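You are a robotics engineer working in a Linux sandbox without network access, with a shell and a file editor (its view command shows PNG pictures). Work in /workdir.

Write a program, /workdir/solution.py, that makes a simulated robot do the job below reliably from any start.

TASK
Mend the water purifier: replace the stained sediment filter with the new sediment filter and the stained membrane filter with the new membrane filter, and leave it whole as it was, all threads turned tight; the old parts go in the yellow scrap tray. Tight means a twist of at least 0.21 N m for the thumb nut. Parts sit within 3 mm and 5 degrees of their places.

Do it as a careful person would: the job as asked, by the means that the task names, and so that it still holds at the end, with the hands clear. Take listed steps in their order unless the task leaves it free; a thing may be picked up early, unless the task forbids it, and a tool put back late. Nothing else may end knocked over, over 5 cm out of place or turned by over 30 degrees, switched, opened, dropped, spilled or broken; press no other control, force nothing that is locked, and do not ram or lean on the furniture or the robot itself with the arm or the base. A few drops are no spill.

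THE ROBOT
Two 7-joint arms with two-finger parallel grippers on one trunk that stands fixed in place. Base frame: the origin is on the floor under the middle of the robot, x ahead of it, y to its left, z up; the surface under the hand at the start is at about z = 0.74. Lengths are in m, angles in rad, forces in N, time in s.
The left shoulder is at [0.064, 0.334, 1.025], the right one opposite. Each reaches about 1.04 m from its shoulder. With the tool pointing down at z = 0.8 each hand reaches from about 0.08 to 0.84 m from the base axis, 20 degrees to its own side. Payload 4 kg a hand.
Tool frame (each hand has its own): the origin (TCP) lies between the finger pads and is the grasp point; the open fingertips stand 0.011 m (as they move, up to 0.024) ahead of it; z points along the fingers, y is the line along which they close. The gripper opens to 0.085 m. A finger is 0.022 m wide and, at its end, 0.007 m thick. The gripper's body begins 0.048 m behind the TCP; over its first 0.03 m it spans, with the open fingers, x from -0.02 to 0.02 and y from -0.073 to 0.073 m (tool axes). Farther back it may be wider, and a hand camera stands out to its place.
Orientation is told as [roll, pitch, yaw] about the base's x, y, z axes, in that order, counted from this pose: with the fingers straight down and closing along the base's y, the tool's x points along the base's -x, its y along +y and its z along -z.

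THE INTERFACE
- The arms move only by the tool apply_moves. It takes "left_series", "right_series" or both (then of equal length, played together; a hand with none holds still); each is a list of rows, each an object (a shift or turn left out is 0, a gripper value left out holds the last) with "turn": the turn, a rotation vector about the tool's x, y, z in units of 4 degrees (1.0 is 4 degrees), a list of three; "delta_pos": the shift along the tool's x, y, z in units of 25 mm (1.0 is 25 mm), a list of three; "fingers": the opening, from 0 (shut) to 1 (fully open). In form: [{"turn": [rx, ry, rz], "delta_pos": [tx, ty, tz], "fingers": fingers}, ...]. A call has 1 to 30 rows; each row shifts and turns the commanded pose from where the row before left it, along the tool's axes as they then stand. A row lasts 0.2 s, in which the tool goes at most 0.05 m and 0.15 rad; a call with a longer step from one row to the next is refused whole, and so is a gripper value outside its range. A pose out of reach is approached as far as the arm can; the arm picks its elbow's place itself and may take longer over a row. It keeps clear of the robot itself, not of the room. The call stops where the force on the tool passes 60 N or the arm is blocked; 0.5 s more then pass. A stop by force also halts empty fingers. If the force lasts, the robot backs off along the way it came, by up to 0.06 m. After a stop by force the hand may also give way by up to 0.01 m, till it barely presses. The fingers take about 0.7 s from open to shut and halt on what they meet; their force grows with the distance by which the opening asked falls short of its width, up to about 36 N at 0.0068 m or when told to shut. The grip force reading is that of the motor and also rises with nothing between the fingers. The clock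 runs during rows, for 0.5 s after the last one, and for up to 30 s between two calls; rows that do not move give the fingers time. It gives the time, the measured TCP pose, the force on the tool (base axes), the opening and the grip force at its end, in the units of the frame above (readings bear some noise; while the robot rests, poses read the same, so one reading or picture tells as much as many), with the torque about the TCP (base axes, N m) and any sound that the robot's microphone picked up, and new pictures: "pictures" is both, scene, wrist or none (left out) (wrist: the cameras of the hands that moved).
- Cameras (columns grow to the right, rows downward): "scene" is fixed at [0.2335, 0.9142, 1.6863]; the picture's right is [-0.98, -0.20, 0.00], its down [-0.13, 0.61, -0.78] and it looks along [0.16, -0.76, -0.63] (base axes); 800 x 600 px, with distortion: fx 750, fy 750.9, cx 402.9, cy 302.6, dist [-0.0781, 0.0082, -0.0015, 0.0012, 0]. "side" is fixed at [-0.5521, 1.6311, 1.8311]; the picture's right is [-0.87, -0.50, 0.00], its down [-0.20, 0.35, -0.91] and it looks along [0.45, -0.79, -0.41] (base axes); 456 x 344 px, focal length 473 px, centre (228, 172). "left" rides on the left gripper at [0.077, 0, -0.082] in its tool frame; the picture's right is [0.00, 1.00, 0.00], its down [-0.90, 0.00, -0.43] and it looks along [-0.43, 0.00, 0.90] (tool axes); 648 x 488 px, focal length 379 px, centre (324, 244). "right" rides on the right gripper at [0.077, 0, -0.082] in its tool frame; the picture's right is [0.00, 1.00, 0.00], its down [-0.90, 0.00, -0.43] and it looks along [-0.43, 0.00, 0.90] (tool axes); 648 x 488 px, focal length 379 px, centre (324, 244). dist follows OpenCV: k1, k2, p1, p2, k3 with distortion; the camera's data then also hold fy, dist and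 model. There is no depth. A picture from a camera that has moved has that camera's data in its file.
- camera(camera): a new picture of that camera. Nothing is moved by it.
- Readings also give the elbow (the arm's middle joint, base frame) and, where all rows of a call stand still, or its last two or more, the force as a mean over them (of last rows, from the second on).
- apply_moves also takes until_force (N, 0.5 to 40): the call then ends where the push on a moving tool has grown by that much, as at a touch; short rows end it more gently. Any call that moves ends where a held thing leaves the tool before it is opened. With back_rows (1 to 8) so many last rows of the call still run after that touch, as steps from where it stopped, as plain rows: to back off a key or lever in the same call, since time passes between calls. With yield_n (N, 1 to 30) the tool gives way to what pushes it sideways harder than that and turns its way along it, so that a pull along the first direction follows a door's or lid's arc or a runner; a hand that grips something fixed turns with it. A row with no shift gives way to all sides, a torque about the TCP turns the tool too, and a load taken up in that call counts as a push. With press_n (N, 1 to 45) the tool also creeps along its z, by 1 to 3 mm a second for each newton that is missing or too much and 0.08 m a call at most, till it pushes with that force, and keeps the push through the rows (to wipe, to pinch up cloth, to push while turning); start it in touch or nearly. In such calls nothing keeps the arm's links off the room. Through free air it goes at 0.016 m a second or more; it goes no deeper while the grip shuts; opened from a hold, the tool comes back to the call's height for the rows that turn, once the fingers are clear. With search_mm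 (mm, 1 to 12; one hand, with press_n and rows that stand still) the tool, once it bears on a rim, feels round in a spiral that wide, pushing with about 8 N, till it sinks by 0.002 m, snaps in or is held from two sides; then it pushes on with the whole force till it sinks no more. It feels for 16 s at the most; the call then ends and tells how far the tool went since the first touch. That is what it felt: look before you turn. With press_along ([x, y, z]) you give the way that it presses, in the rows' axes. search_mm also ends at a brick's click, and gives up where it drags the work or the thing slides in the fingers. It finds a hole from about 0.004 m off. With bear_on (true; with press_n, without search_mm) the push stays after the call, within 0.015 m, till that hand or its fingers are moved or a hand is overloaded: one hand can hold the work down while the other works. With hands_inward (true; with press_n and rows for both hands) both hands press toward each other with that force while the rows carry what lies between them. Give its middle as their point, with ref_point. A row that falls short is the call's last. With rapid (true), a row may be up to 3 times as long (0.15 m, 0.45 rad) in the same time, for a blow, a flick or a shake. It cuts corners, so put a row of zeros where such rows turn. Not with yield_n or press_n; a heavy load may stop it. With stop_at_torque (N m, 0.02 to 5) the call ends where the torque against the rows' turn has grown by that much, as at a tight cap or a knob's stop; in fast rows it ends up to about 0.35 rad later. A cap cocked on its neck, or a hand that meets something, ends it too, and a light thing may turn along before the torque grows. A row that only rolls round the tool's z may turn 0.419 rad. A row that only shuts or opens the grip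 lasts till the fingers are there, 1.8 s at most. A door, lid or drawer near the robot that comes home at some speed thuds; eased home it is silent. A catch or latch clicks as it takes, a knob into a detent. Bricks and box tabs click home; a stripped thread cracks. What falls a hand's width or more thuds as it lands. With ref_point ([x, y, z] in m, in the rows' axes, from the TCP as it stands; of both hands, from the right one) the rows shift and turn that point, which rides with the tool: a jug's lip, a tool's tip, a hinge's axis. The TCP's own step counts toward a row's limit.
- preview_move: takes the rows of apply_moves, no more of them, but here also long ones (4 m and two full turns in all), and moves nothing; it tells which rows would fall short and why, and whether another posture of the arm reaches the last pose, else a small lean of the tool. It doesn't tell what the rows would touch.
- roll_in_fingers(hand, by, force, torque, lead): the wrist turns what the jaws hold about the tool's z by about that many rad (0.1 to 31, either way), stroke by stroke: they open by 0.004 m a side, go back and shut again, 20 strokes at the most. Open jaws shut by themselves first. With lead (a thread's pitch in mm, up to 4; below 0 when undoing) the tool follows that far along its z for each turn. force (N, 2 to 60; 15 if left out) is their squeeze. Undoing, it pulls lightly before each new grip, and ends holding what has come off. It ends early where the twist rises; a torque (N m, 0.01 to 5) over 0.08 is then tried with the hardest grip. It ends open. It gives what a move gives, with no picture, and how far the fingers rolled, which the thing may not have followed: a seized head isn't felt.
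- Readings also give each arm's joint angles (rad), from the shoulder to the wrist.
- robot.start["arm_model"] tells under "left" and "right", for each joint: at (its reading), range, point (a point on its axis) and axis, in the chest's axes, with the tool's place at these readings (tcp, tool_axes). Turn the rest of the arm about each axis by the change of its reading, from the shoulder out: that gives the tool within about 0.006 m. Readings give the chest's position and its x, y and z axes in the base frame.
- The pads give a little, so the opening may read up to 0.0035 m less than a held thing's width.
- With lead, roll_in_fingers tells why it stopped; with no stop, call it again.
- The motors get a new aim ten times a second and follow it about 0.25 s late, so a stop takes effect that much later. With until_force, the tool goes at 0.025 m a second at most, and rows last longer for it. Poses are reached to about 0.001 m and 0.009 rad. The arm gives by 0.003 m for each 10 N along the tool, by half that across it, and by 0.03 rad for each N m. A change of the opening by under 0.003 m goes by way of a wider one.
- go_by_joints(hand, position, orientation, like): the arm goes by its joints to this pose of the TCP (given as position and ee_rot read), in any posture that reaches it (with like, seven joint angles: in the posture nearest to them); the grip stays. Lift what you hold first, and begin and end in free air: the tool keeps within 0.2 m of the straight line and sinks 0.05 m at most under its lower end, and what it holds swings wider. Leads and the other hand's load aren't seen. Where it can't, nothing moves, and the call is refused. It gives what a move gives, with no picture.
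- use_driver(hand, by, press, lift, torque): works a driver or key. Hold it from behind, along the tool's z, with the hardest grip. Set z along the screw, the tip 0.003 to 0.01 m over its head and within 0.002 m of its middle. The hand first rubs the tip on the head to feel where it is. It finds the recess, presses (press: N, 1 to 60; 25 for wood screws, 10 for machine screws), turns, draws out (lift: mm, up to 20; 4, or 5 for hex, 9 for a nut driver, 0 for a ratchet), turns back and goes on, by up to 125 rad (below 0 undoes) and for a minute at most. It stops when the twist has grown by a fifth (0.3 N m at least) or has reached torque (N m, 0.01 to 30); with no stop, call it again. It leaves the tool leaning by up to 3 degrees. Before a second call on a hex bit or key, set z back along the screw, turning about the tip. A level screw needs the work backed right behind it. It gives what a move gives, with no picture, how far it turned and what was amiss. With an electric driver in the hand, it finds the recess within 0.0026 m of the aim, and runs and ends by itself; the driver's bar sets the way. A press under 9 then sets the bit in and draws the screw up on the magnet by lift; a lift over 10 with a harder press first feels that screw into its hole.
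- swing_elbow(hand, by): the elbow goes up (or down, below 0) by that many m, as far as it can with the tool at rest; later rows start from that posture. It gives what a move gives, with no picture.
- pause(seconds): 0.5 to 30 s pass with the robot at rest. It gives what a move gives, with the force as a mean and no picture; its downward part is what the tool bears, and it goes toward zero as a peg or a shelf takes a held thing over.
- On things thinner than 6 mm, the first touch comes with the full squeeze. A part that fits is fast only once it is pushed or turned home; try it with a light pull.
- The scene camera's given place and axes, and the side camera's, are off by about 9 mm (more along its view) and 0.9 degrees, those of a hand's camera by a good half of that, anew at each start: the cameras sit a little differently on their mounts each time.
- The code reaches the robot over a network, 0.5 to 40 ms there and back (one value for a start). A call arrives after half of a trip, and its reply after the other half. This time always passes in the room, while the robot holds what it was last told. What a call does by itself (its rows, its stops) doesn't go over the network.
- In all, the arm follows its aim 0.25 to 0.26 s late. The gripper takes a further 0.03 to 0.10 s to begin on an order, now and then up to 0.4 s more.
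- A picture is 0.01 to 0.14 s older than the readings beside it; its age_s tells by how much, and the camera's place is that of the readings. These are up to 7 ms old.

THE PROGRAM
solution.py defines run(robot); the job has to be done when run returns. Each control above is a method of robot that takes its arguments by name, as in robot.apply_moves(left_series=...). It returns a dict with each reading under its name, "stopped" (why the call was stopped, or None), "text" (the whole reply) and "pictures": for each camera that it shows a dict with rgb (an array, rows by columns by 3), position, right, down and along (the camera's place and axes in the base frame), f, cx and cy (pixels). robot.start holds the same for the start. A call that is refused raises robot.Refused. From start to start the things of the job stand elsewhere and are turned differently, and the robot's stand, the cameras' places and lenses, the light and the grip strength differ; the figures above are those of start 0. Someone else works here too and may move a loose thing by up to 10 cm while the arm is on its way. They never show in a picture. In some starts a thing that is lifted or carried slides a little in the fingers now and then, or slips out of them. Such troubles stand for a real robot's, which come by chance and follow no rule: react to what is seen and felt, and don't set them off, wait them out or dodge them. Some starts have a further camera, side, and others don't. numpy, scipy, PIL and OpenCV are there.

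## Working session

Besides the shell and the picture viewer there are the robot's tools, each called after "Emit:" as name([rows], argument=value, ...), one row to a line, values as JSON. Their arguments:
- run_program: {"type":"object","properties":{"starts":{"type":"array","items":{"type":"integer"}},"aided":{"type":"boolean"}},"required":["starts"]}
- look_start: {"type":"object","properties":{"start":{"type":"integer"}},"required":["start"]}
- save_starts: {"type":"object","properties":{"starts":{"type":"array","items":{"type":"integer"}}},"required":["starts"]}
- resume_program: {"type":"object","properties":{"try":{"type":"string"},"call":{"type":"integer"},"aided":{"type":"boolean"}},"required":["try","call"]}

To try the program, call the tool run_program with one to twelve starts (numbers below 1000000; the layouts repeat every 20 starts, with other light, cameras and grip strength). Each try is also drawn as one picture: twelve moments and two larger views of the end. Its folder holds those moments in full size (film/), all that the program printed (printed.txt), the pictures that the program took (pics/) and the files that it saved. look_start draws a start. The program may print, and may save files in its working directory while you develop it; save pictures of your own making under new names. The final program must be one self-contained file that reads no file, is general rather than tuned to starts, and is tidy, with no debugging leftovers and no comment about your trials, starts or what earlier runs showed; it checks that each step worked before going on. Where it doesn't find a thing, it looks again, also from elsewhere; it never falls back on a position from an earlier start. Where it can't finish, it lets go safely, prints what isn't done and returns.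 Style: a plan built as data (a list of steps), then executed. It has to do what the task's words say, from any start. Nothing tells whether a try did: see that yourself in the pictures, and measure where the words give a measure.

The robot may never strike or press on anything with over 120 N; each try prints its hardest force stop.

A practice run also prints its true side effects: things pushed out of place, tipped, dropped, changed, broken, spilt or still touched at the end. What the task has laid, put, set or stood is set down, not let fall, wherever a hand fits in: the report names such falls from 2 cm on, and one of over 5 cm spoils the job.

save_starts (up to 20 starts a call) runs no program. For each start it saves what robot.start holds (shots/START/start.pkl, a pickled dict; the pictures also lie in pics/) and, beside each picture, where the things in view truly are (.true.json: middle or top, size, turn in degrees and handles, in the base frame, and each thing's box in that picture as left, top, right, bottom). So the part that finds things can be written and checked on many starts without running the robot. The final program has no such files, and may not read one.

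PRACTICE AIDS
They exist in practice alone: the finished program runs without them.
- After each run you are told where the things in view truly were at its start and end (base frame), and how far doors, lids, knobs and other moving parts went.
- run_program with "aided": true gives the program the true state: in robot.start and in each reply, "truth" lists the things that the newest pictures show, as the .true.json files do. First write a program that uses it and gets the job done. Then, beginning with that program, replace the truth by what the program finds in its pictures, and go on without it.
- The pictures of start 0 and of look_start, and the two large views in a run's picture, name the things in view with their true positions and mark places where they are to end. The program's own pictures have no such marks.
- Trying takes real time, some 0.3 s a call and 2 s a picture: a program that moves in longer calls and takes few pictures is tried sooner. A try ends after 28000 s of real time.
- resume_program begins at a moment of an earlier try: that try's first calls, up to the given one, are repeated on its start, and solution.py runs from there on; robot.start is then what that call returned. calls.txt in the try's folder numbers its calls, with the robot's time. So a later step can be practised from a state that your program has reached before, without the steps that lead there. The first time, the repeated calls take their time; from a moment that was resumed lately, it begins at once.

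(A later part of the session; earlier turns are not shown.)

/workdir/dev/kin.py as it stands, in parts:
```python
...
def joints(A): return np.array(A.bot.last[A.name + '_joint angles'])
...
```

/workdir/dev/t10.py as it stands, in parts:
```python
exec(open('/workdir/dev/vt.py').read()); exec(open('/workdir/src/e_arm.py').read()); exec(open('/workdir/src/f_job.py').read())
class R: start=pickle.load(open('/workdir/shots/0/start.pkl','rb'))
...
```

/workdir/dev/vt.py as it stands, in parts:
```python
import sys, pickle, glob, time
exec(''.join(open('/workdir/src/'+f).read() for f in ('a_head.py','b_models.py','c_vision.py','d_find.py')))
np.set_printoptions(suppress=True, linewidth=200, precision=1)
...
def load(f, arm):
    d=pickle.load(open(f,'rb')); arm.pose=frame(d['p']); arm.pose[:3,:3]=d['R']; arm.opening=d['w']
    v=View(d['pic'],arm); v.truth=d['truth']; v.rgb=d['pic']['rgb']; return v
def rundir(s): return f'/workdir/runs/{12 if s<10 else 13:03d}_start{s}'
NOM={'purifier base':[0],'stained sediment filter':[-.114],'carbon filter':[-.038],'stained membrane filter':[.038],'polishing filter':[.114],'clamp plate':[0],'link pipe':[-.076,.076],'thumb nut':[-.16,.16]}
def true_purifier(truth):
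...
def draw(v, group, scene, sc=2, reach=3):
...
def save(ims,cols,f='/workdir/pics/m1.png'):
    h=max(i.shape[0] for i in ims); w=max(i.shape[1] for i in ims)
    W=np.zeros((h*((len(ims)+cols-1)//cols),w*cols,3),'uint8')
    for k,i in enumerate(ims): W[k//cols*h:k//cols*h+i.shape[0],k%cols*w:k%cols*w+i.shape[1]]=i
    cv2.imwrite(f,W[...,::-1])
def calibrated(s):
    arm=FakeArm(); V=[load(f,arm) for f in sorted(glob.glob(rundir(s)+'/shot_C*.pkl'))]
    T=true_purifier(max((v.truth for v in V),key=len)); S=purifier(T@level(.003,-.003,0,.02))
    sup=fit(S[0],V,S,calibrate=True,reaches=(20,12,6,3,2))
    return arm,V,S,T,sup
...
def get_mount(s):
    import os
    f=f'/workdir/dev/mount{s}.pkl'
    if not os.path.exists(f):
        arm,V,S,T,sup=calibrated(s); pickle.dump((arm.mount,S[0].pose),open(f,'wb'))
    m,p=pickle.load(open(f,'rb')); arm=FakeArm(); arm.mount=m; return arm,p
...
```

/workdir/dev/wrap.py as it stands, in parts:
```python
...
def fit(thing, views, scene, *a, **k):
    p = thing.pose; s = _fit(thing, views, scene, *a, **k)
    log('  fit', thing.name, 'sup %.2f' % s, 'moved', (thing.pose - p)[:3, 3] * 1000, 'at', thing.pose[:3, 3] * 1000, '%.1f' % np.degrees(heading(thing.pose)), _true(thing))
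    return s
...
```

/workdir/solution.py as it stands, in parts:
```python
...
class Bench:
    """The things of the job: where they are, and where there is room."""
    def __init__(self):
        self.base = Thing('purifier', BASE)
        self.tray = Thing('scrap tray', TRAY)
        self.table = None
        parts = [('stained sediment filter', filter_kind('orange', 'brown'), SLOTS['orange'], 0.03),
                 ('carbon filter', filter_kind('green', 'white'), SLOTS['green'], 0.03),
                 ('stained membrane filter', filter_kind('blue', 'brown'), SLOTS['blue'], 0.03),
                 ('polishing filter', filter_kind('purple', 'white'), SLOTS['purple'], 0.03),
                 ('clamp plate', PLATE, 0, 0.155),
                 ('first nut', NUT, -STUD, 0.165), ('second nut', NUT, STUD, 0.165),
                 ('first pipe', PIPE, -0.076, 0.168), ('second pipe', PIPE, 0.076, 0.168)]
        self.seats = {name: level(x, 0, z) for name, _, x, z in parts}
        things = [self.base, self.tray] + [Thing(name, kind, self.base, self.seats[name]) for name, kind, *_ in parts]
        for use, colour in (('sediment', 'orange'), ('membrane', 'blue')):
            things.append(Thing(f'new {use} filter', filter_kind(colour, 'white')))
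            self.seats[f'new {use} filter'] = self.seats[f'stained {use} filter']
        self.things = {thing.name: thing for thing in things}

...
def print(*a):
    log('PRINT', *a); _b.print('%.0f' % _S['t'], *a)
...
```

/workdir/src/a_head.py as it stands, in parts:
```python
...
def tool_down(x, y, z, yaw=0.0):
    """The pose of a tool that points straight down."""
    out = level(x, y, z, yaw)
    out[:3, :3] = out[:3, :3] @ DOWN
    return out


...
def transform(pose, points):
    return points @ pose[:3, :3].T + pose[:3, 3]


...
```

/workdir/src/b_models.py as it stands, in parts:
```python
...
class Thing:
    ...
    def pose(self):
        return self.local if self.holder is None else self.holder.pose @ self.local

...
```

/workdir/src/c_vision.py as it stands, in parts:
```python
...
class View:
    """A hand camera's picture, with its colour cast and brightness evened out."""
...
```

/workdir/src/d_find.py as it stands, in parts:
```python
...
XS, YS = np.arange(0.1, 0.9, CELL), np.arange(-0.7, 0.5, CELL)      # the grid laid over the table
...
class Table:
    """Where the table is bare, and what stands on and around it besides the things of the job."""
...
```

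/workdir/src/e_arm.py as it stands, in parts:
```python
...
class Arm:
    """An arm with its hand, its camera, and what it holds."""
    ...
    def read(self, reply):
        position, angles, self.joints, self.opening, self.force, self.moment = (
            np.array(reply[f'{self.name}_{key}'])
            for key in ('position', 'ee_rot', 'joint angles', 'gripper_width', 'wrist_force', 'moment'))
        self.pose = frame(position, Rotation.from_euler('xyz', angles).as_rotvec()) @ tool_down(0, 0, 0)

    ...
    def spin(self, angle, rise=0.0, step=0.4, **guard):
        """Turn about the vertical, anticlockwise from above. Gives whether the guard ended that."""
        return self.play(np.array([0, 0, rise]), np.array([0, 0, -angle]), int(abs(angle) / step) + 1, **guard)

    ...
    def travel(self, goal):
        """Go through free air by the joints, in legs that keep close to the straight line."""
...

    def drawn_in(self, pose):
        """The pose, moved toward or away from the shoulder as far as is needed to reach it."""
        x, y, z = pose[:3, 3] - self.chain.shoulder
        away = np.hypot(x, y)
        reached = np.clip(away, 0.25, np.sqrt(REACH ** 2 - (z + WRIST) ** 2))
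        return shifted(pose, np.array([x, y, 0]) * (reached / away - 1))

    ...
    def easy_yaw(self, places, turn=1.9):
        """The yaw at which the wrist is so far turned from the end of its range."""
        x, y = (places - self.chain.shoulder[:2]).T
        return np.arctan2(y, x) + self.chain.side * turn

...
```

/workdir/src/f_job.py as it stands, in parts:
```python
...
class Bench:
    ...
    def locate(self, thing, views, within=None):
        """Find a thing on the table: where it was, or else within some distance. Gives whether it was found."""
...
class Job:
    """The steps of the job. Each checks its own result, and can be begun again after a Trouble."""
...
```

```bash
cd /workdir; cat > dev/x4.py <<'E'

def run(robot):
    np.set_printoptions(suppress=True, linewidth=200, precision=2)
    arm = Arm(robot, 'right'); l = Arm(robot, 'left'); l.travel(l.rest)
    out = open('log.txt', 'w')
    print(arm.chain.range.T, file=out)
    for place in ((0.655, -0.28), (0.35, -0.22)):
        for lo, hi in ((1.6, 5.2), (2.4, 6.0)):
            arm.travel(tool_down(*place, 1.0, arm.easy_yaw(np.array(place), lo)))
            row = []
            for way in (-1, 1, -1, 1, -1, 1):
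                t = robot.pause(seconds=0.5)['t']
                try: arm.spin(way * 3.59)
                except Trouble as e: row.append(str(e))
                r = robot.pause(seconds=0.5)
                row.append('%+d %s j7 %.1f %.1fs' % (way, np.array(r['right_elbow'][1:]), arm.joints[6], r['t'] - t - .5))
            print(place, lo, hi, *row, sep=' | ', file=out, flush=True)
E
cat src/a_head.py src/b_models.py src/c_vision.py src/e_arm.py dev/x4.py > solution.py
cat > dev/vr.py <<'E'
# replay of logged views
import sys, pickle, json, glob
exec(''.join(open('/workdir/src/'+f).read() for f in sorted(__import__('os').listdir('/workdir/src'))))
exec('def draw' + open('/workdir/dev/vt.py').read().split('def draw')[1].split('def calibrated')[0])
np.set_printoptions(suppress=True, linewidth=200, precision=1)
class FA:
    pass
def looks(run):
    L = {}
    with open(f'/workdir/runs/{run}/views.pkl', 'rb') as f:
        while True:
            try: d = pickle.load(f)
            except EOFError: break
            L[d['n']] = d
    for k, (d, p) in enumerate(zip(L.values(), sorted(glob.glob(f'/workdir/runs/{run}/pics/*.png'), key=lambda p: int(p.split('/')[-1].split('_')[0]))[-len(L):])): d['file'] = p
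    return L
def replay(d, bench=None):
    bench = bench or Bench(); arm = FA(); arm.name = d['arm']; arm.pose = d['tool']; arm.opening = float(d['opening']); arm.mount = d['mount']; arm.held = None
    holders = {**bench.things, d['arm']: arm}
    for name, (h, local, lost) in d['things'].items():
        t = bench.things[name]; t.holder, t.local, t.lost = holders.get(h), local, lost
        if h == d['arm']: arm.held = t
    j = json.load(open(d['file'][:-4] + '.json')); j['rgb'] = cv2.imread(d['file'])[..., ::-1]
    return bench, View(j, arm)
def err(d, thing):
    name = {'purifier': 'purifier base', 'scrap tray': 'scrap'}.get(thing.name, thing.name.replace('new ', ''))
    name = 'thumb nut' if 'nut' in name else 'link pipe' if 'pipe' in name else name
    top = max(s.top for s in thing.kind.solids); c = transform(thing.pose, np.array([0, 0, top / 2]))
    xs = [x for x in d['truth'] if x['name'] == name]
    if not xs: return np.full(3, np.nan)
    x = min(xs, key=lambda x: np.linalg.norm(np.array(x.get('centre', x.get('top'))) - c))
    return (c - x.get('centre', x.get('top'))) * 1000
E
ls runs/014_start3/pics | head -8; cat runs/014_start3/pics/$(ls runs/014_start3/pics | grep json | sed -n 8p)
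```

```text
000_left.json
000_left.png
000_right.json
000_right.png
000_scene.json
000_scene.png
000_side.json
000_side.png
{"position": [0.2434, -0.0304, 1.3007], "right": [-0.001, 1.0, 0.0022], "down": [0.9031, -0.0001, 0.4296], "along": [0.4296, 0.0024, -0.9031], "f": 379.2, "cx": 324.0, "cy": 244.0, "age_s": 0.04}
```

Emit:
run_program(starts=[6], aided=true)

```text
start 6: the program ran to its end; ended at 165 s after 82 calls; force stops 0; side effects: none; picture: runs/021_start6/film.png
truly, at the start (base frame, m): purifier base middle [0.57, -0.176, 0.829], turned -58.0 degrees; sediment filter middle [0.365, -0.027, 0.816], turned -127.0 degrees; carbon filter middle [0.549, -0.144, 0.846], turned -58.0 degrees; membrane filter middle [0.599, 0.056, 0.816], turned -176.0 degrees; polishing filter middle [0.63, -0.272, 0.846], turned -58.0 degrees; clamp plate middle [0.57, -0.176, 0.912], turned -58.0 degrees; link pipe middle [0.529, -0.112, 0.923], turned -58.0 degrees; link pipe middle [0.61, -0.24, 0.923], turned -58.0 degrees; thumb nut middle [0.484, -0.041, 0.914], turned -58.0 degrees; thumb nut middle [0.655, -0.311, 0.914], turned -58.0 degrees; stained sediment filter middle [0.509, -0.08, 0.846], turned -58.0 degrees; stained membrane filter middle [0.59, -0.208, 0.846], turned -58.0 degrees; scrap top [0.535, -0.459, 0.744], turned -96.0 degrees; black can cover middle [0.6, 0.205, 0.762], turned -90.0 degrees; blue lock grip middle [0.475, 0.19, 0.752], turned -90.0 degrees; yellow spark button middle [0.38, 0.195, 0.753], turned -90.0 degrees
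truly, at the end (base frame, m): purifier base middle [0.57, -0.176, 0.829], turned -58.0 degrees; sediment filter middle [0.365, -0.027, 0.816], turned -127.0 degrees; carbon filter middle [0.549, -0.144, 0.846], turned -58.0 degrees; membrane filter middle [0.599, 0.056, 0.816], turned -176.0 degrees; polishing filter middle [0.63, -0.272, 0.846], turned -58.0 degrees; clamp plate middle [0.57, -0.176, 0.912], turned -58.0 degrees; link pipe middle [0.529, -0.112, 0.923], turned -58.0 degrees; link pipe middle [0.61, -0.241, 0.923], turned -58.0 degrees; thumb nut middle [0.484, -0.041, 0.914], turned -58.0 degrees; thumb nut middle [0.655, -0.311, 0.914], turned -58.0 degrees; stained sediment filter middle [0.509, -0.08, 0.846], turned -58.0 degrees; stained membrane filter middle [0.59, -0.208, 0.846], turned -58.0 degrees; scrap top [0.535, -0.459, 0.744], turned -96.0 degrees; yellow scrap tray middle [0.535, -0.459, 0.762], turned -96.0 degrees; orange gas can middle [0.46, 0.325, 0.805], turned -90.0 degrees; pot support middle [0.383, 0.435, 0.764], turned 0.0 degrees
```

```bash
cd /workdir; cat runs/$(ls runs | tail -1)/log.txt
```

```text
[[-3.05 -2.2  -3.05  0.03 -3.05 -2.04 -3.05]
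 [ 3.05  2.2   3.05  2.53  3.05  2.04  3.05]]
(0.655, -0.28) | 1.6 | 5.2 | -1 [-0.16  1.25] j7 -1.5 4.4s | +1 [-0.42  1.29] j7 1.2 3.9s | -1 [-0.19  1.29] j7 -1.7 4.0s | +1 [-0.42  1.28] j7 1.2 4.0s | -1 [-0.2  1.3] j7 -1.7 4.0s | +1 [-0.43  1.29] j7 1.2 4.0s
(0.655, -0.28) | 2.4 | 6.0 | -1 [-0.15  1.24] j7 -2.3 4.5s | +1 [-0.42  1.29] j7 0.4 4.0s | -1 [-0.19  1.29] j7 -2.5 4.0s | +1 [-0.42  1.29] j7 0.4 4.0s | -1 [-0.19  1.29] j7 -2.5 3.9s | +1 [-0.42  1.29] j7 0.4 4.2s
(0.35, -0.22) | 1.6 | 5.2 | -1 [0.03 1.18] j7 -0.6 3.7s | +1 [-0.31  1.45] j7 1.6 3.7s | -1 [-0.03  1.32] j7 -1.0 3.8s | +1 [-0.31  1.45] j7 1.6 3.9s | -1 [-0.04  1.33] j7 -1.1 3.8s | +1 [-0.31  1.45] j7 1.6 3.9s
(0.35, -0.22) | 2.4 | 6.0 | -1 [0.03 1.18] j7 -1.4 3.7s | +1 [-0.3   1.44] j7 0.8 3.7s | -1 [-0.02  1.3 ] j7 -1.8 3.7s | +1 [-0.31  1.45] j7 0.8 3.8s | -1 [-0.04  1.33] j7 -1.9 3.8s | +1 [-0.31  1.45] j7 0.8 3.9s
```

```bash
cd /workdir; sed -n 1,40p dev/t10.py; python3 - <<'E'
import pickle
for s in (0,3,6):
    t=pickle.load(open(f'runs/014_start{s}/state01.pkl','rb'))['table']; print(s,t['wall'])
E
ls runs/014_start3/pics | sed -n 9,14p; cat dev/lay.py | head -20
```

```text
exec(open('/workdir/dev/vt.py').read()); exec(open('/workdir/src/e_arm.py').read()); exec(open('/workdir/src/f_job.py').read())
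class R: start=pickle.load(open('/workdir/shots/0/start.pkl','rb'))
ims=[]
for s in range(int(sys.argv[1]),int(sys.argv[2])):
    arm,p=get_mount(s); V=[load(f,arm) for f in sorted(glob.glob(rundir(s)+'/shot_[RC]?.pkl'))]
    J=Job(R); B=J.bench; B.base.local,B.base.lost=p,False; t=time.time()
    ok=[B.locate(x,V) for x in B.things.values() if x.lost]
    B.table=T=Table(V,B.scene); line=f'{s} {ok} '
    im=np.zeros(T.bare.shape+(3,)); im[T.bare]=(0,.5,0); im[T.clutter>0]=(0,0,.7); im[T.clutter>1]=(.5,.5,.5); im[height_map(B.scene)>0]=(.8,0,0)
    for n in ('first pipe','second pipe','first nut','second nut','clamp plate'):
        th=B.things[n]; A=J.arm_for(th.kind,th.pose); plate=B.things['clamp plate']; taken=[]
        try:
            if th is not plate:
                spot=B.free_spot(plate,J.arms[:1]); taken=[Thing('r',PLATE,None,level(*spot[:2,3],TABLE,heading(spot)))]
            spot=B.free_spot(th,[A],taken)
        except Trouble as e: line+=f' {n}: NONE'; continue
        th.put(level(*spot[:2,3],TABLE,heading(spot))); im[height_map([th])>0]=(1,1,1); line+=f' {A.name[0]}'
        for over,pts in hand_outline(th.kind.opening)[::2]:
            c=((spot[:2,3]+turned(pts,heading(spot))-(XS[0],YS[0]))/CELL).astype(int); im[c[:,0],c[:,1]]=(1,1,0)
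    for n in ('stained sediment filter','stained membrane filter'):
        th=B.things[n]; spot=B.scrap_spot(th,J.arms[0]); th.put(level(*spot[:2,3],TABLE,heading(spot)),B.tray); im[height_map([th])>0]=(1,.6,0)
        for over,pts in hand_outline(th.kind.opening)[::2]:
            c=((spot[:2,3]+turned(pts,heading(spot))-(XS[0],YS[0]))/CELL).astype(int); im[c[:,0],c[:,1]]=(1,1,0)
    for n in ('new sediment filter','new membrane filter'):
        th=B.things[n]; A=J.arm_for(th.kind,th.pose,B.seat(th)); line+=f' | {A and A.name}'
    print(line,'%.0f s'%(time.time()-t),flush=True)
    ims.append((im[::-1,::-1]*255).astype('uint8')[20:,40:])
save(ims,5,f'/workdir/pics/m{sys.argv[3]}.png')
0 -0.48399999999999976
3 -0.5319999999999998
6 -0.5829999999999999
007_right.json
007_right.png
012_right.json
012_right.png
015_right.json
015_right.png
exec(open('/workdir/dev/vt.py').read())
np.set_printoptions(precision=2)
for s in range(20):
    arm,p=get_mount(s); V=[load(f,arm) for f in sorted(glob.glob(rundir(s)+'/shot_[RCL]?.pkl'))]
    truth={x['name']:x for v in V for x in v.truth}
    def d(pt): return '%.2f/%.2f'%tuple(np.hypot(pt[0]-.06,pt[1]-k*.335) for k in(-1,1))
    P=lambda x:transform(p,np.array([x,0,0]))
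    print(s,'%.2f %.2f %4.0f'%(p[0,3],p[1,3],np.degrees(heading(p))),'nut',d(P(-.16)),'y%.2f'%P(-.16)[1],'sed',d(P(-.114)),'mem',d(P(.038)),'nut2',d(P(.16)),'| new',d(truth['sediment filter']['centre']),d(truth['membrane filter']['centre']),'tray',d(truth['scrap']['top']),'yaws',[round(truth[n]['yaw']-truth['purifier base']['yaw']) for n in('stained sediment filter','carbon filter','sediment filter','membrane filter')])
```

```bash
cd /workdir; cat > dev/t11.py <<'E'
exec(open('/workdir/dev/vt.py').read()); exec(open('/workdir/src/e_arm.py').read()); exec(open('/workdir/src/f_job.py').read())
class R: start=pickle.load(open('/workdir/shots/0/start.pkl','rb'))
for s in range(20):
    arm,p=get_mount(s); V=[load(f,arm) for f in sorted(glob.glob(rundir(s)+'/shot_[RC]?.pkl'))]
    J=Job(R); B=J.bench; B.base.local,B.base.lost=p,False
    ok=[B.locate(x,V) for x in B.things.values() if x.lost]
    B.table=T=Table(V,B.scene)
    pickle.dump(({t.name:t.local for t in B.things.values()},vars(T)),open(f'/workdir/dev/bench{s}.pkl','wb'))
    n=B.things['second nut'].pose
    lf=[x for v in V for x in v.truth if 'leaflet' in x['name']]
    front=XS[np.flatnonzero(T.bare.any(1))[[0,-1]]]
    print(s,'wall %.3f nut %.2f %.2f'%(T.wall,*n[:2,3]),'gap %.2f'%(n[1,3]-T.wall),'bare x %.2f %.2f'%tuple(front),lf and lf[0]['centre'][:2],'tray %.2f %.2f'%tuple(B.tray.pose[:2,3]),flush=True)
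E
OMP_NUM_THREADS=1 python3 dev/t11.py
```

```text
0 wall -0.484 nut 0.35 -0.18 gap 0.30 bare x 0.26 0.89 [0.742, 0.008] tray 0.48 -0.36
1 wall -0.484 nut 0.37 -0.14 gap 0.34 bare x 0.30 0.89 [0.836, -0.118] tray 0.49 -0.30
2 wall -0.484 nut 0.43 -0.22 gap 0.26 bare x 0.30 0.89 [0.781, 0.019] tray 0.43 -0.37
3 wall -0.535 nut 0.36 -0.25 gap 0.28 bare x 0.21 0.89 [0.765, -0.083] tray 0.47 -0.42
4 wall -0.583 nut 0.48 -0.31 gap 0.27 bare x 0.21 0.88 [0.752, -0.117] tray 0.48 -0.46
5 wall -0.484 nut 0.47 -0.24 gap 0.25 bare x 0.26 0.89 [0.754, -0.119] tray 0.49 -0.37
6 wall -0.583 nut 0.66 -0.31 gap 0.27 bare x 0.31 0.89 [0.839, -0.12] tray 0.54 -0.46
7 wall -0.484 nut 0.37 -0.23 gap 0.26 bare x 0.26 0.89 [0.788, 0.084] tray 0.43 -0.39
8 wall -0.487 nut 0.44 -0.16 gap 0.33 bare x 0.25 0.89 [0.786, -0.084] tray 0.48 -0.36
9 wall -0.484 nut 0.50 -0.21 gap 0.28 bare x 0.26 0.89 [0.778, -0.148] tray 0.49 -0.37
10 wall -0.484 nut 0.44 -0.19 gap 0.29 bare x 0.25 0.89 [0.811, -0.013] tray 0.49 -0.36
11 wall -0.484 nut 0.44 -0.25 gap 0.23 bare x 0.25 0.89 [0.786, 0.035] tray 0.41 -0.40
12 wall -0.583 nut 0.38 -0.37 gap 0.22 bare x 0.32 0.89 [0.807, -0.228] tray 0.56 -0.38
13 wall -0.484 nut 0.51 -0.25 gap 0.23 bare x 0.26 0.89 [0.828, -0.176] tray 0.56 -0.37
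14 wall -0.484 nut 0.55 -0.20 gap 0.29 bare x 0.26 0.89 [0.767, -0.009] tray 0.43 -0.37
15 wall -0.532 nut 0.49 -0.30 gap 0.23 bare x 0.26 0.89 [0.817, -0.014] tray 0.38 -0.44
16 wall -0.484 nut 0.55 -0.16 gap 0.33 bare x 0.26 0.89 [0.808, -0.04] tray 0.54 -0.33
17 wall -0.535 nut 0.43 -0.30 gap 0.24 bare x 0.21 0.88 [0.669, -0.226] tray 0.40 -0.42
18 wall -0.535 nut 0.44 -0.27 gap 0.26 bare x 0.30 0.89 [0.832, -0.218] tray 0.52 -0.44
19 wall -0.484 nut 0.48 -0.20 gap 0.29 bare x 0.26 0.89 [0.772, -0.047] tray 0.48 -0.36
```

```bash
cd /workdir; sed -i "s#^    for k, (d, p) in enumerate(zip.*#    for d, p in zip(L.values(), sorted([p for p in glob.glob(f'/workdir/runs/{run}/pics/*.png') if '/000_' not in p], key=lambda p: int(p.split('/')[-1].split('_')[0]))): d['file'] = p#" dev/vr.py; cat > dev/t12.py <<'E'
exec(open('/workdir/dev/vr.py').read())
ims=[]
for run,n in (('014_start3',364),('014_start3',367),('014_start6',390),('014_start6',393)):
    d=looks(run)[n]; B,v=replay(d); p=B.things['clamp plate']; print(d['file'])
    s=fit(p,[v],B.scene); print(s,err(d,p))
    ims.append(cv2.resize(draw(v,[p],B.scene,2),None,fx=.75,fy=.75,interpolation=cv2.INTER_AREA))
save(ims,2)
E
python3 dev/t12.py
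```

```text
/workdir/runs/014_start3/pics/407_right.png
0.5422996835438416 [ 0.6 -0.3  0. ]
/workdir/runs/014_start3/pics/410_right.png
0.3161244963891839 [-0.2 -0.8  0. ]
/workdir/runs/014_start6/pics/437_right.png
0.4076693148089312 [4.5 0.9 0. ]
/workdir/runs/014_start6/pics/440_right.png
0.34619339962784607 [ 0.  -0.4  0. ]
```

View /workdir/pics/m1.png

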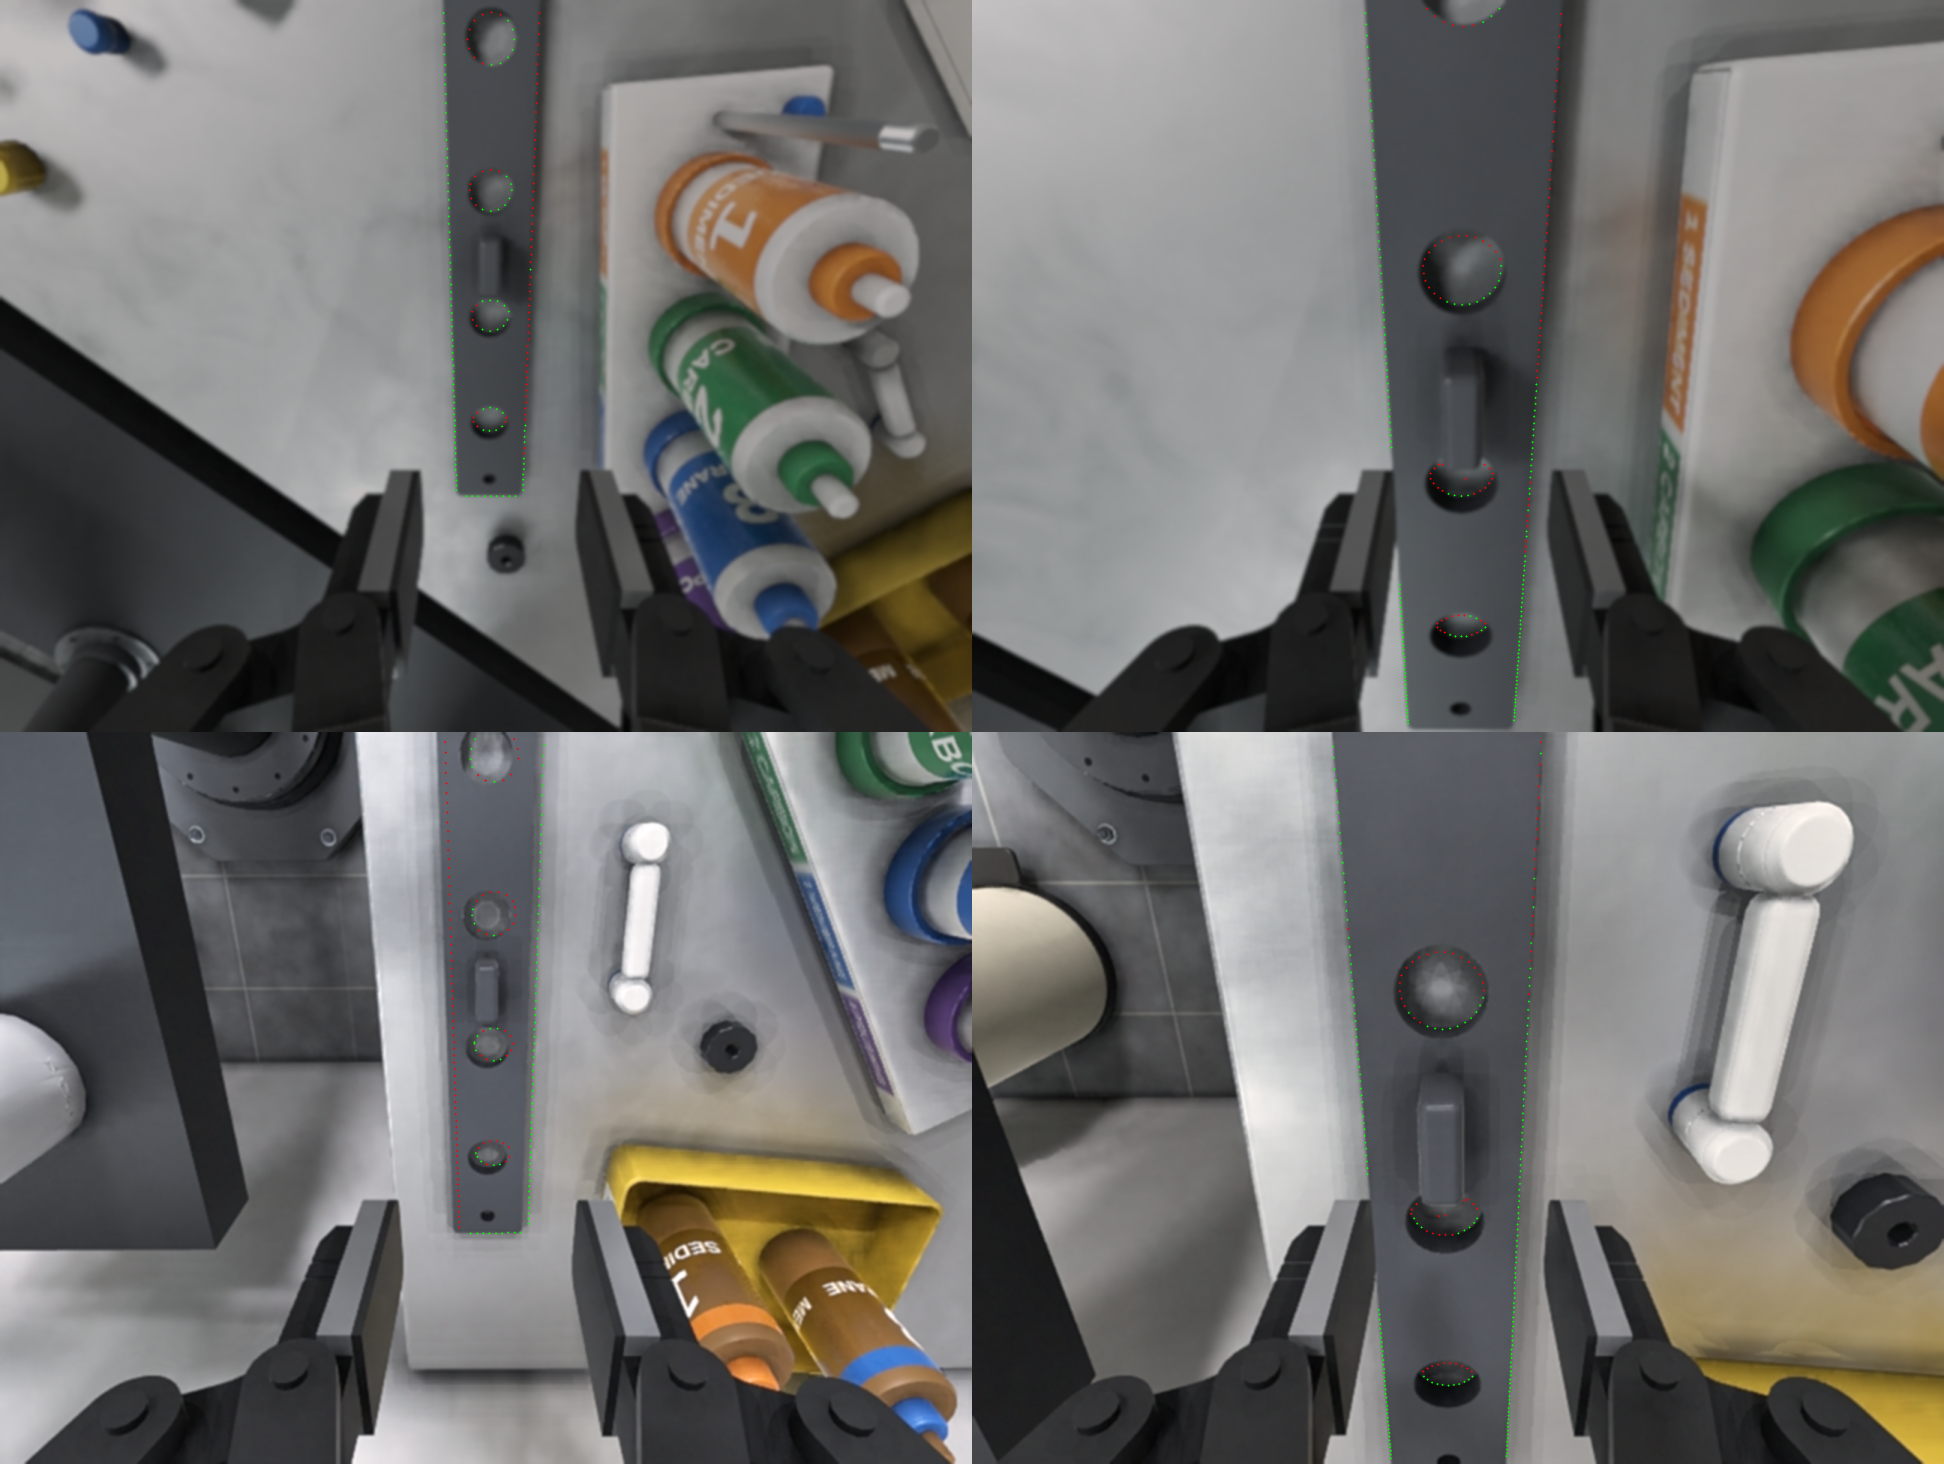

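```bash
cd /workdir && wc -l src/*.py && cat src/a_head.py src/b_models.py
```

```text
   77 src/a_head.py
  146 src/b_models.py
  160 src/c_vision.py
  119 src/d_find.py
  200 src/e_arm.py
  511 src/f_job.py
 1213 total
"""Mend the water purifier: replace its sediment filter and its membrane filter.

The hand cameras find each thing by fitting a model of plain solids to the edges in
their pictures. The job itself is the list PLAN near the end of this file.
"""
from dataclasses import dataclass

import cv2
import numpy as np
from scipy import ndimage
from scipy.optimize import least_squares
from scipy.spatial.transform import Rotation

TABLE = 0.74                               # height of the work surface
DOWN = np.diag([-1.0, 1.0, -1.0])          # tool axes at roll = pitch = yaw = 0


class Trouble(Exception):
    """Something that keeps a step from being done."""


# ---------------------------------------------------------------- frames

def frame(position=(0, 0, 0), turn=(0, 0, 0)):
    """A 4 x 4 frame from a position and a rotation vector."""
    out = np.eye(4)
    out[:3, :3] = Rotation.from_rotvec(turn).as_matrix()
    out[:3, 3] = position
    return out


def level(x, y, z, yaw=0.0):
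    return frame((x, y, z), (0, 0, yaw))


def tool_down(x, y, z, yaw=0.0):
    """The pose of a tool that points straight down."""
    out = level(x, y, z, yaw)
    out[:3, :3] = out[:3, :3] @ DOWN
    return out


def shifted(pose, by):
    return frame(by) @ pose


def at_height(pose, z):
    return shifted(pose, (0, 0, z - pose[2, 3]))


def transform(pose, points):
    return points @ pose[:3, :3].T + pose[:3, 3]


def heading(pose):
    """The yaw of a thing or a tool, read from its y axis."""
    return np.arctan2(-pose[0, 1], pose[1, 1])


def wrap(angle, period=2 * np.pi):
    return (angle + period / 2) % period - period / 2


def apart(a, b):
    """The level distance between two frames."""
    return np.hypot(*(a[:2, 3] - b[:2, 3]))


def ring(radius, count=8, x=0.0):
    angles = np.arange(count) * 2 * np.pi / count
    return np.c_[x + radius * np.cos(angles), radius * np.sin(angles)]


def lattice(xs, ys):
    return np.array([(x, y) for x in xs for y in ys], float)


# ---------------------------------------------------------------- models

PAINT = {'table': (0.62, 0.62, 0.62), 'white': (0.95, 0.95, 0.95), 'steel': (0.7, 0.7, 0.7),
         'slate': (0.27, 0.28, 0.3), 'black': (0.15, 0.15, 0.16), 'brown': (0.5, 0.32, 0.18),
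         'orange': (0.85, 0.45, 0.15), 'green': (0.2, 0.58, 0.33), 'blue': (0.15, 0.42, 0.75),
         'purple': (0.45, 0.25, 0.58), 'yellow': (0.8, 0.71, 0.4), 'hand': (np.nan,) * 3}
HUES = {'orange': (24, 12), 'yellow': (48, 10), 'green': (145, 25), 'blue': (213, 16), 'purple': (275, 22)}


@dataclass
class Solid:
    """An upright cylinder (size: radius) or box (size: half lengths), with holes (x, radius)."""
    paint: str
    bottom: float
    top: float
    size: object
    at: tuple = (0.0, 0.0)
    holes: tuple = ()

    def hit(self, eye, rays):
        """How far each ray from the eye goes till it meets the solid."""
        start = eye - (*self.at, 0)

        def slab(axis, low, high):
            return np.sort((np.array([[low], [high]]) - start[axis]) / rays[:, axis], axis=0)

        def tube(x, radius):
            offset = start[:2] - (x, 0)
            a, b = (rays[:, :2] ** 2).sum(1), rays[:, :2] @ offset
            root = np.sqrt(b * b - a * (offset @ offset - radius ** 2))
            return np.array([-b - root, -b + root]) / a

        with np.errstate(all='ignore'):
            spans = [slab(2, self.bottom, self.top)]
            if np.isscalar(self.size):
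                spans.append(tube(0, self.size))
            else:
                spans += [slab(axis, -half, half) for axis, half in enumerate(self.size)]
            near, far = np.max([s[0] for s in spans], 0), np.min([s[1] for s in spans], 0)
            for hole in self.holes:
                enter, leave = tube(*hole)
                near = np.where((enter < near) & (near < leave), leave, near)
            return np.where((near < far) & (near > 0), near, np.inf)

    def outline(self, eye, step):
        """Points, with their directions, on the lines that may show as edges from the eye."""
        rims, posts = [], []
        circles = list(self.holes)
        if np.isscalar(self.size):
            circles.append((0, self.size))
            away = eye[:2] - self.at
            if np.hypot(*away) > self.size:
                angles = np.arctan2(away[1], away[0]) + np.array([-1, 1]) * np.arccos(self.size / np.hypot(*away))
                posts = self.size * np.c_[np.cos(angles), np.sin(angles)]
        else:
            corners = np.array([(-1, -1), (1, -1), (1, 1), (-1, 1)]) * self.size
            for a, b in zip(corners, np.roll(corners, 1, 0)):
                length = np.hypot(*(b - a))
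                along = np.arange(0.005, length - 0.0049, step)[:, None]
                rims.append((a + along * (b - a) / length, np.tile((b - a) / length, (len(along), 1))))
        for x, radius in circles:
            unit = ring(1, int(max(8, 2 * np.pi * radius / step)))
            rims.append((radius * unit + (x, 0), unit[:, ::-1] * (-1, 1)))
        lines = [np.c_[xy, np.full(len(xy), z), way, np.zeros(len(xy))]
                 for xy, way in rims for z in (self.bottom, self.top)]
        lines += [[(*xy, z, 0, 0, 1)] for xy in posts for z in np.arange(self.bottom + step, self.top, 2 * step)]
        lines = np.concatenate(lines)
        return lines[:, :3] + (*self.at, 0), lines[:, 3:]


@dataclass
class Kind:
    """A kind of thing, in a frame at the middle of its foot."""
    solids: list
    marks: list                 # (look, height, points) for the coarse search; '-' negates a look
    period: float               # the turn after which it looks the same; 0 if it is round
    grip: float = 0.0           # height of the grasp point
    width: float = 0.0          # the opening that reads while it is held
    opening: float = 0.0        # the opening with which the hand comes and goes


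def filter_kind(colour, body):
    solids = [Solid(body, 0, 0.1243, 0.0252), Solid(colour if body == 'white' else body, 0.04, 0.1128, 0.0256),
              Solid(colour, 0.12, 0.137, 0.0118), Solid(body, 0.13, 0.151, 0.005)]
    marks = [(colour, 0.137, ring(0.0085))]
    if body == 'white':
        marks += [(colour, 0.08, ring(0.008)), ('white', 0.124, ring(0.02))]
    else:
        marks += [('orange', 0.124, ring(0.02))]
    return Kind(solids, marks, 0, grip=0.115, width=0.049, opening=0.08)


SLOTS = {'orange': -0.114, 'green': -0.038, 'blue': 0.038, 'purple': 0.114}
STUD = 0.16
BASE = Kind([Solid('white', 0, 0.031, (0.1793, 0.0544))]
            + [Solid(colour, 0.03, 0.048, 0.031, (x, 0), ((0, 0.026),)) for colour, x in SLOTS.items()]
            + [Solid('steel', 0.03, 0.178, 0.004, (x, 0)) for x in (-STUD, STUD)]
            + [Solid('blue', 0.03, 0.042, 0.0076, (x, 0.038)) for x in (-STUD, STUD)],
            [(colour, 0.045, ring(0.028, x=x)) for colour, x in SLOTS.items()], 2 * np.pi)
PLATE = Kind([Solid('slate', 0, 0.01, (0.1752, 0.024),
                    holes=tuple((x, 0.0122) for x in SLOTS.values()) + ((-STUD, 0.0048), (STUD, 0.0048))),
              Solid('slate', 0.01, 0.034, (0.017, 0.006))],
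             [('dark', 0.01, lattice(np.linspace(-0.165, 0.165, 12), (-0.017, 0.017))),
              ('-dark', 0.01, lattice(np.linspace(-0.15, 0.15, 6), (-0.034, 0.034))),
              ('-dark', 0.01, lattice((-0.187, 0.187), (-0.012, 0.012)))],
             np.pi, grip=0.038, width=0.012, opening=0.036)
NUT = Kind([Solid('black', 0, 0.006, 0.009), Solid('black', 0.006, 0.0175, 0.0147)],
           [('dark', 0.0175, ring(0.009)), ('-dark', 0.0175, ring(0.024, 12))],
           0, grip=0.028, width=0.028, opening=0.044)
PIPE = Kind([Solid('white', 0.02, 0.0265, (0.038, 0.007)), Solid('white', 0.0155, 0.0285, (0.038, 0.004))]
            + [Solid(paint, bottom, top, radius, (x, 0)) for x in (-0.038, 0.038)
               for paint, bottom, top, radius in (('blue', 0, 0.0022, 0.0098), ('white', 0.001, 0.029, 0.0095))],
            [('pale', 0.029, lattice(np.linspace(-0.04, 0.04, 9), (0,))),
             ('-pale', 0.029, lattice(np.linspace(-0.024, 0.024, 4), (-0.013, 0.013))),
             ('-pale', 0.029, lattice((-0.055, 0.055), (0,)))],
            np.pi, grip=0.03, width=0.0136, opening=0.04)
TRAY = Kind([Solid('yellow', 0, 0.045, (0.074, 0.099))],
            [('yellow', 0.045, lattice((-0.065, 0, 0.065), (-0.09, -0.03, 0.03, 0.09))),
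             ('-yellow', 0.045, lattice((-0.09, 0.09), (-0.08, 0, 0.08))),
             ('-yellow', 0.045, lattice((-0.055, 0, 0.055), (-0.115, 0.115)))], np.pi)


class Thing:
    """A thing and where it is: on the table (holder None), in another thing, or in a hand."""

    def __init__(self, name, kind, holder=None, local=None):
        self.name, self.kind, self.holder, self.local = name, kind, holder, local
        self.lost = local is None

    @property
    def pose(self):
        return self.local if self.holder is None else self.holder.pose @ self.local

    def put(self, pose, holder=None):
        self.holder = holder
        self.local = pose if holder is None else np.linalg.inv(holder.pose) @ pose


def finger_solids(opening):
    """The fingers in the tool frame, a little too large."""
    inner = opening / 2
    return [solid for side in (-1, 1) for solid in (
        Solid('hand', -0.03, 0.026, (0.012, 0.009), (0, side * (inner + 0.008))),
        Solid('hand', -0.06, -0.008, (0.021, 0.04), (0, side * (inner + 0.04))))]
```

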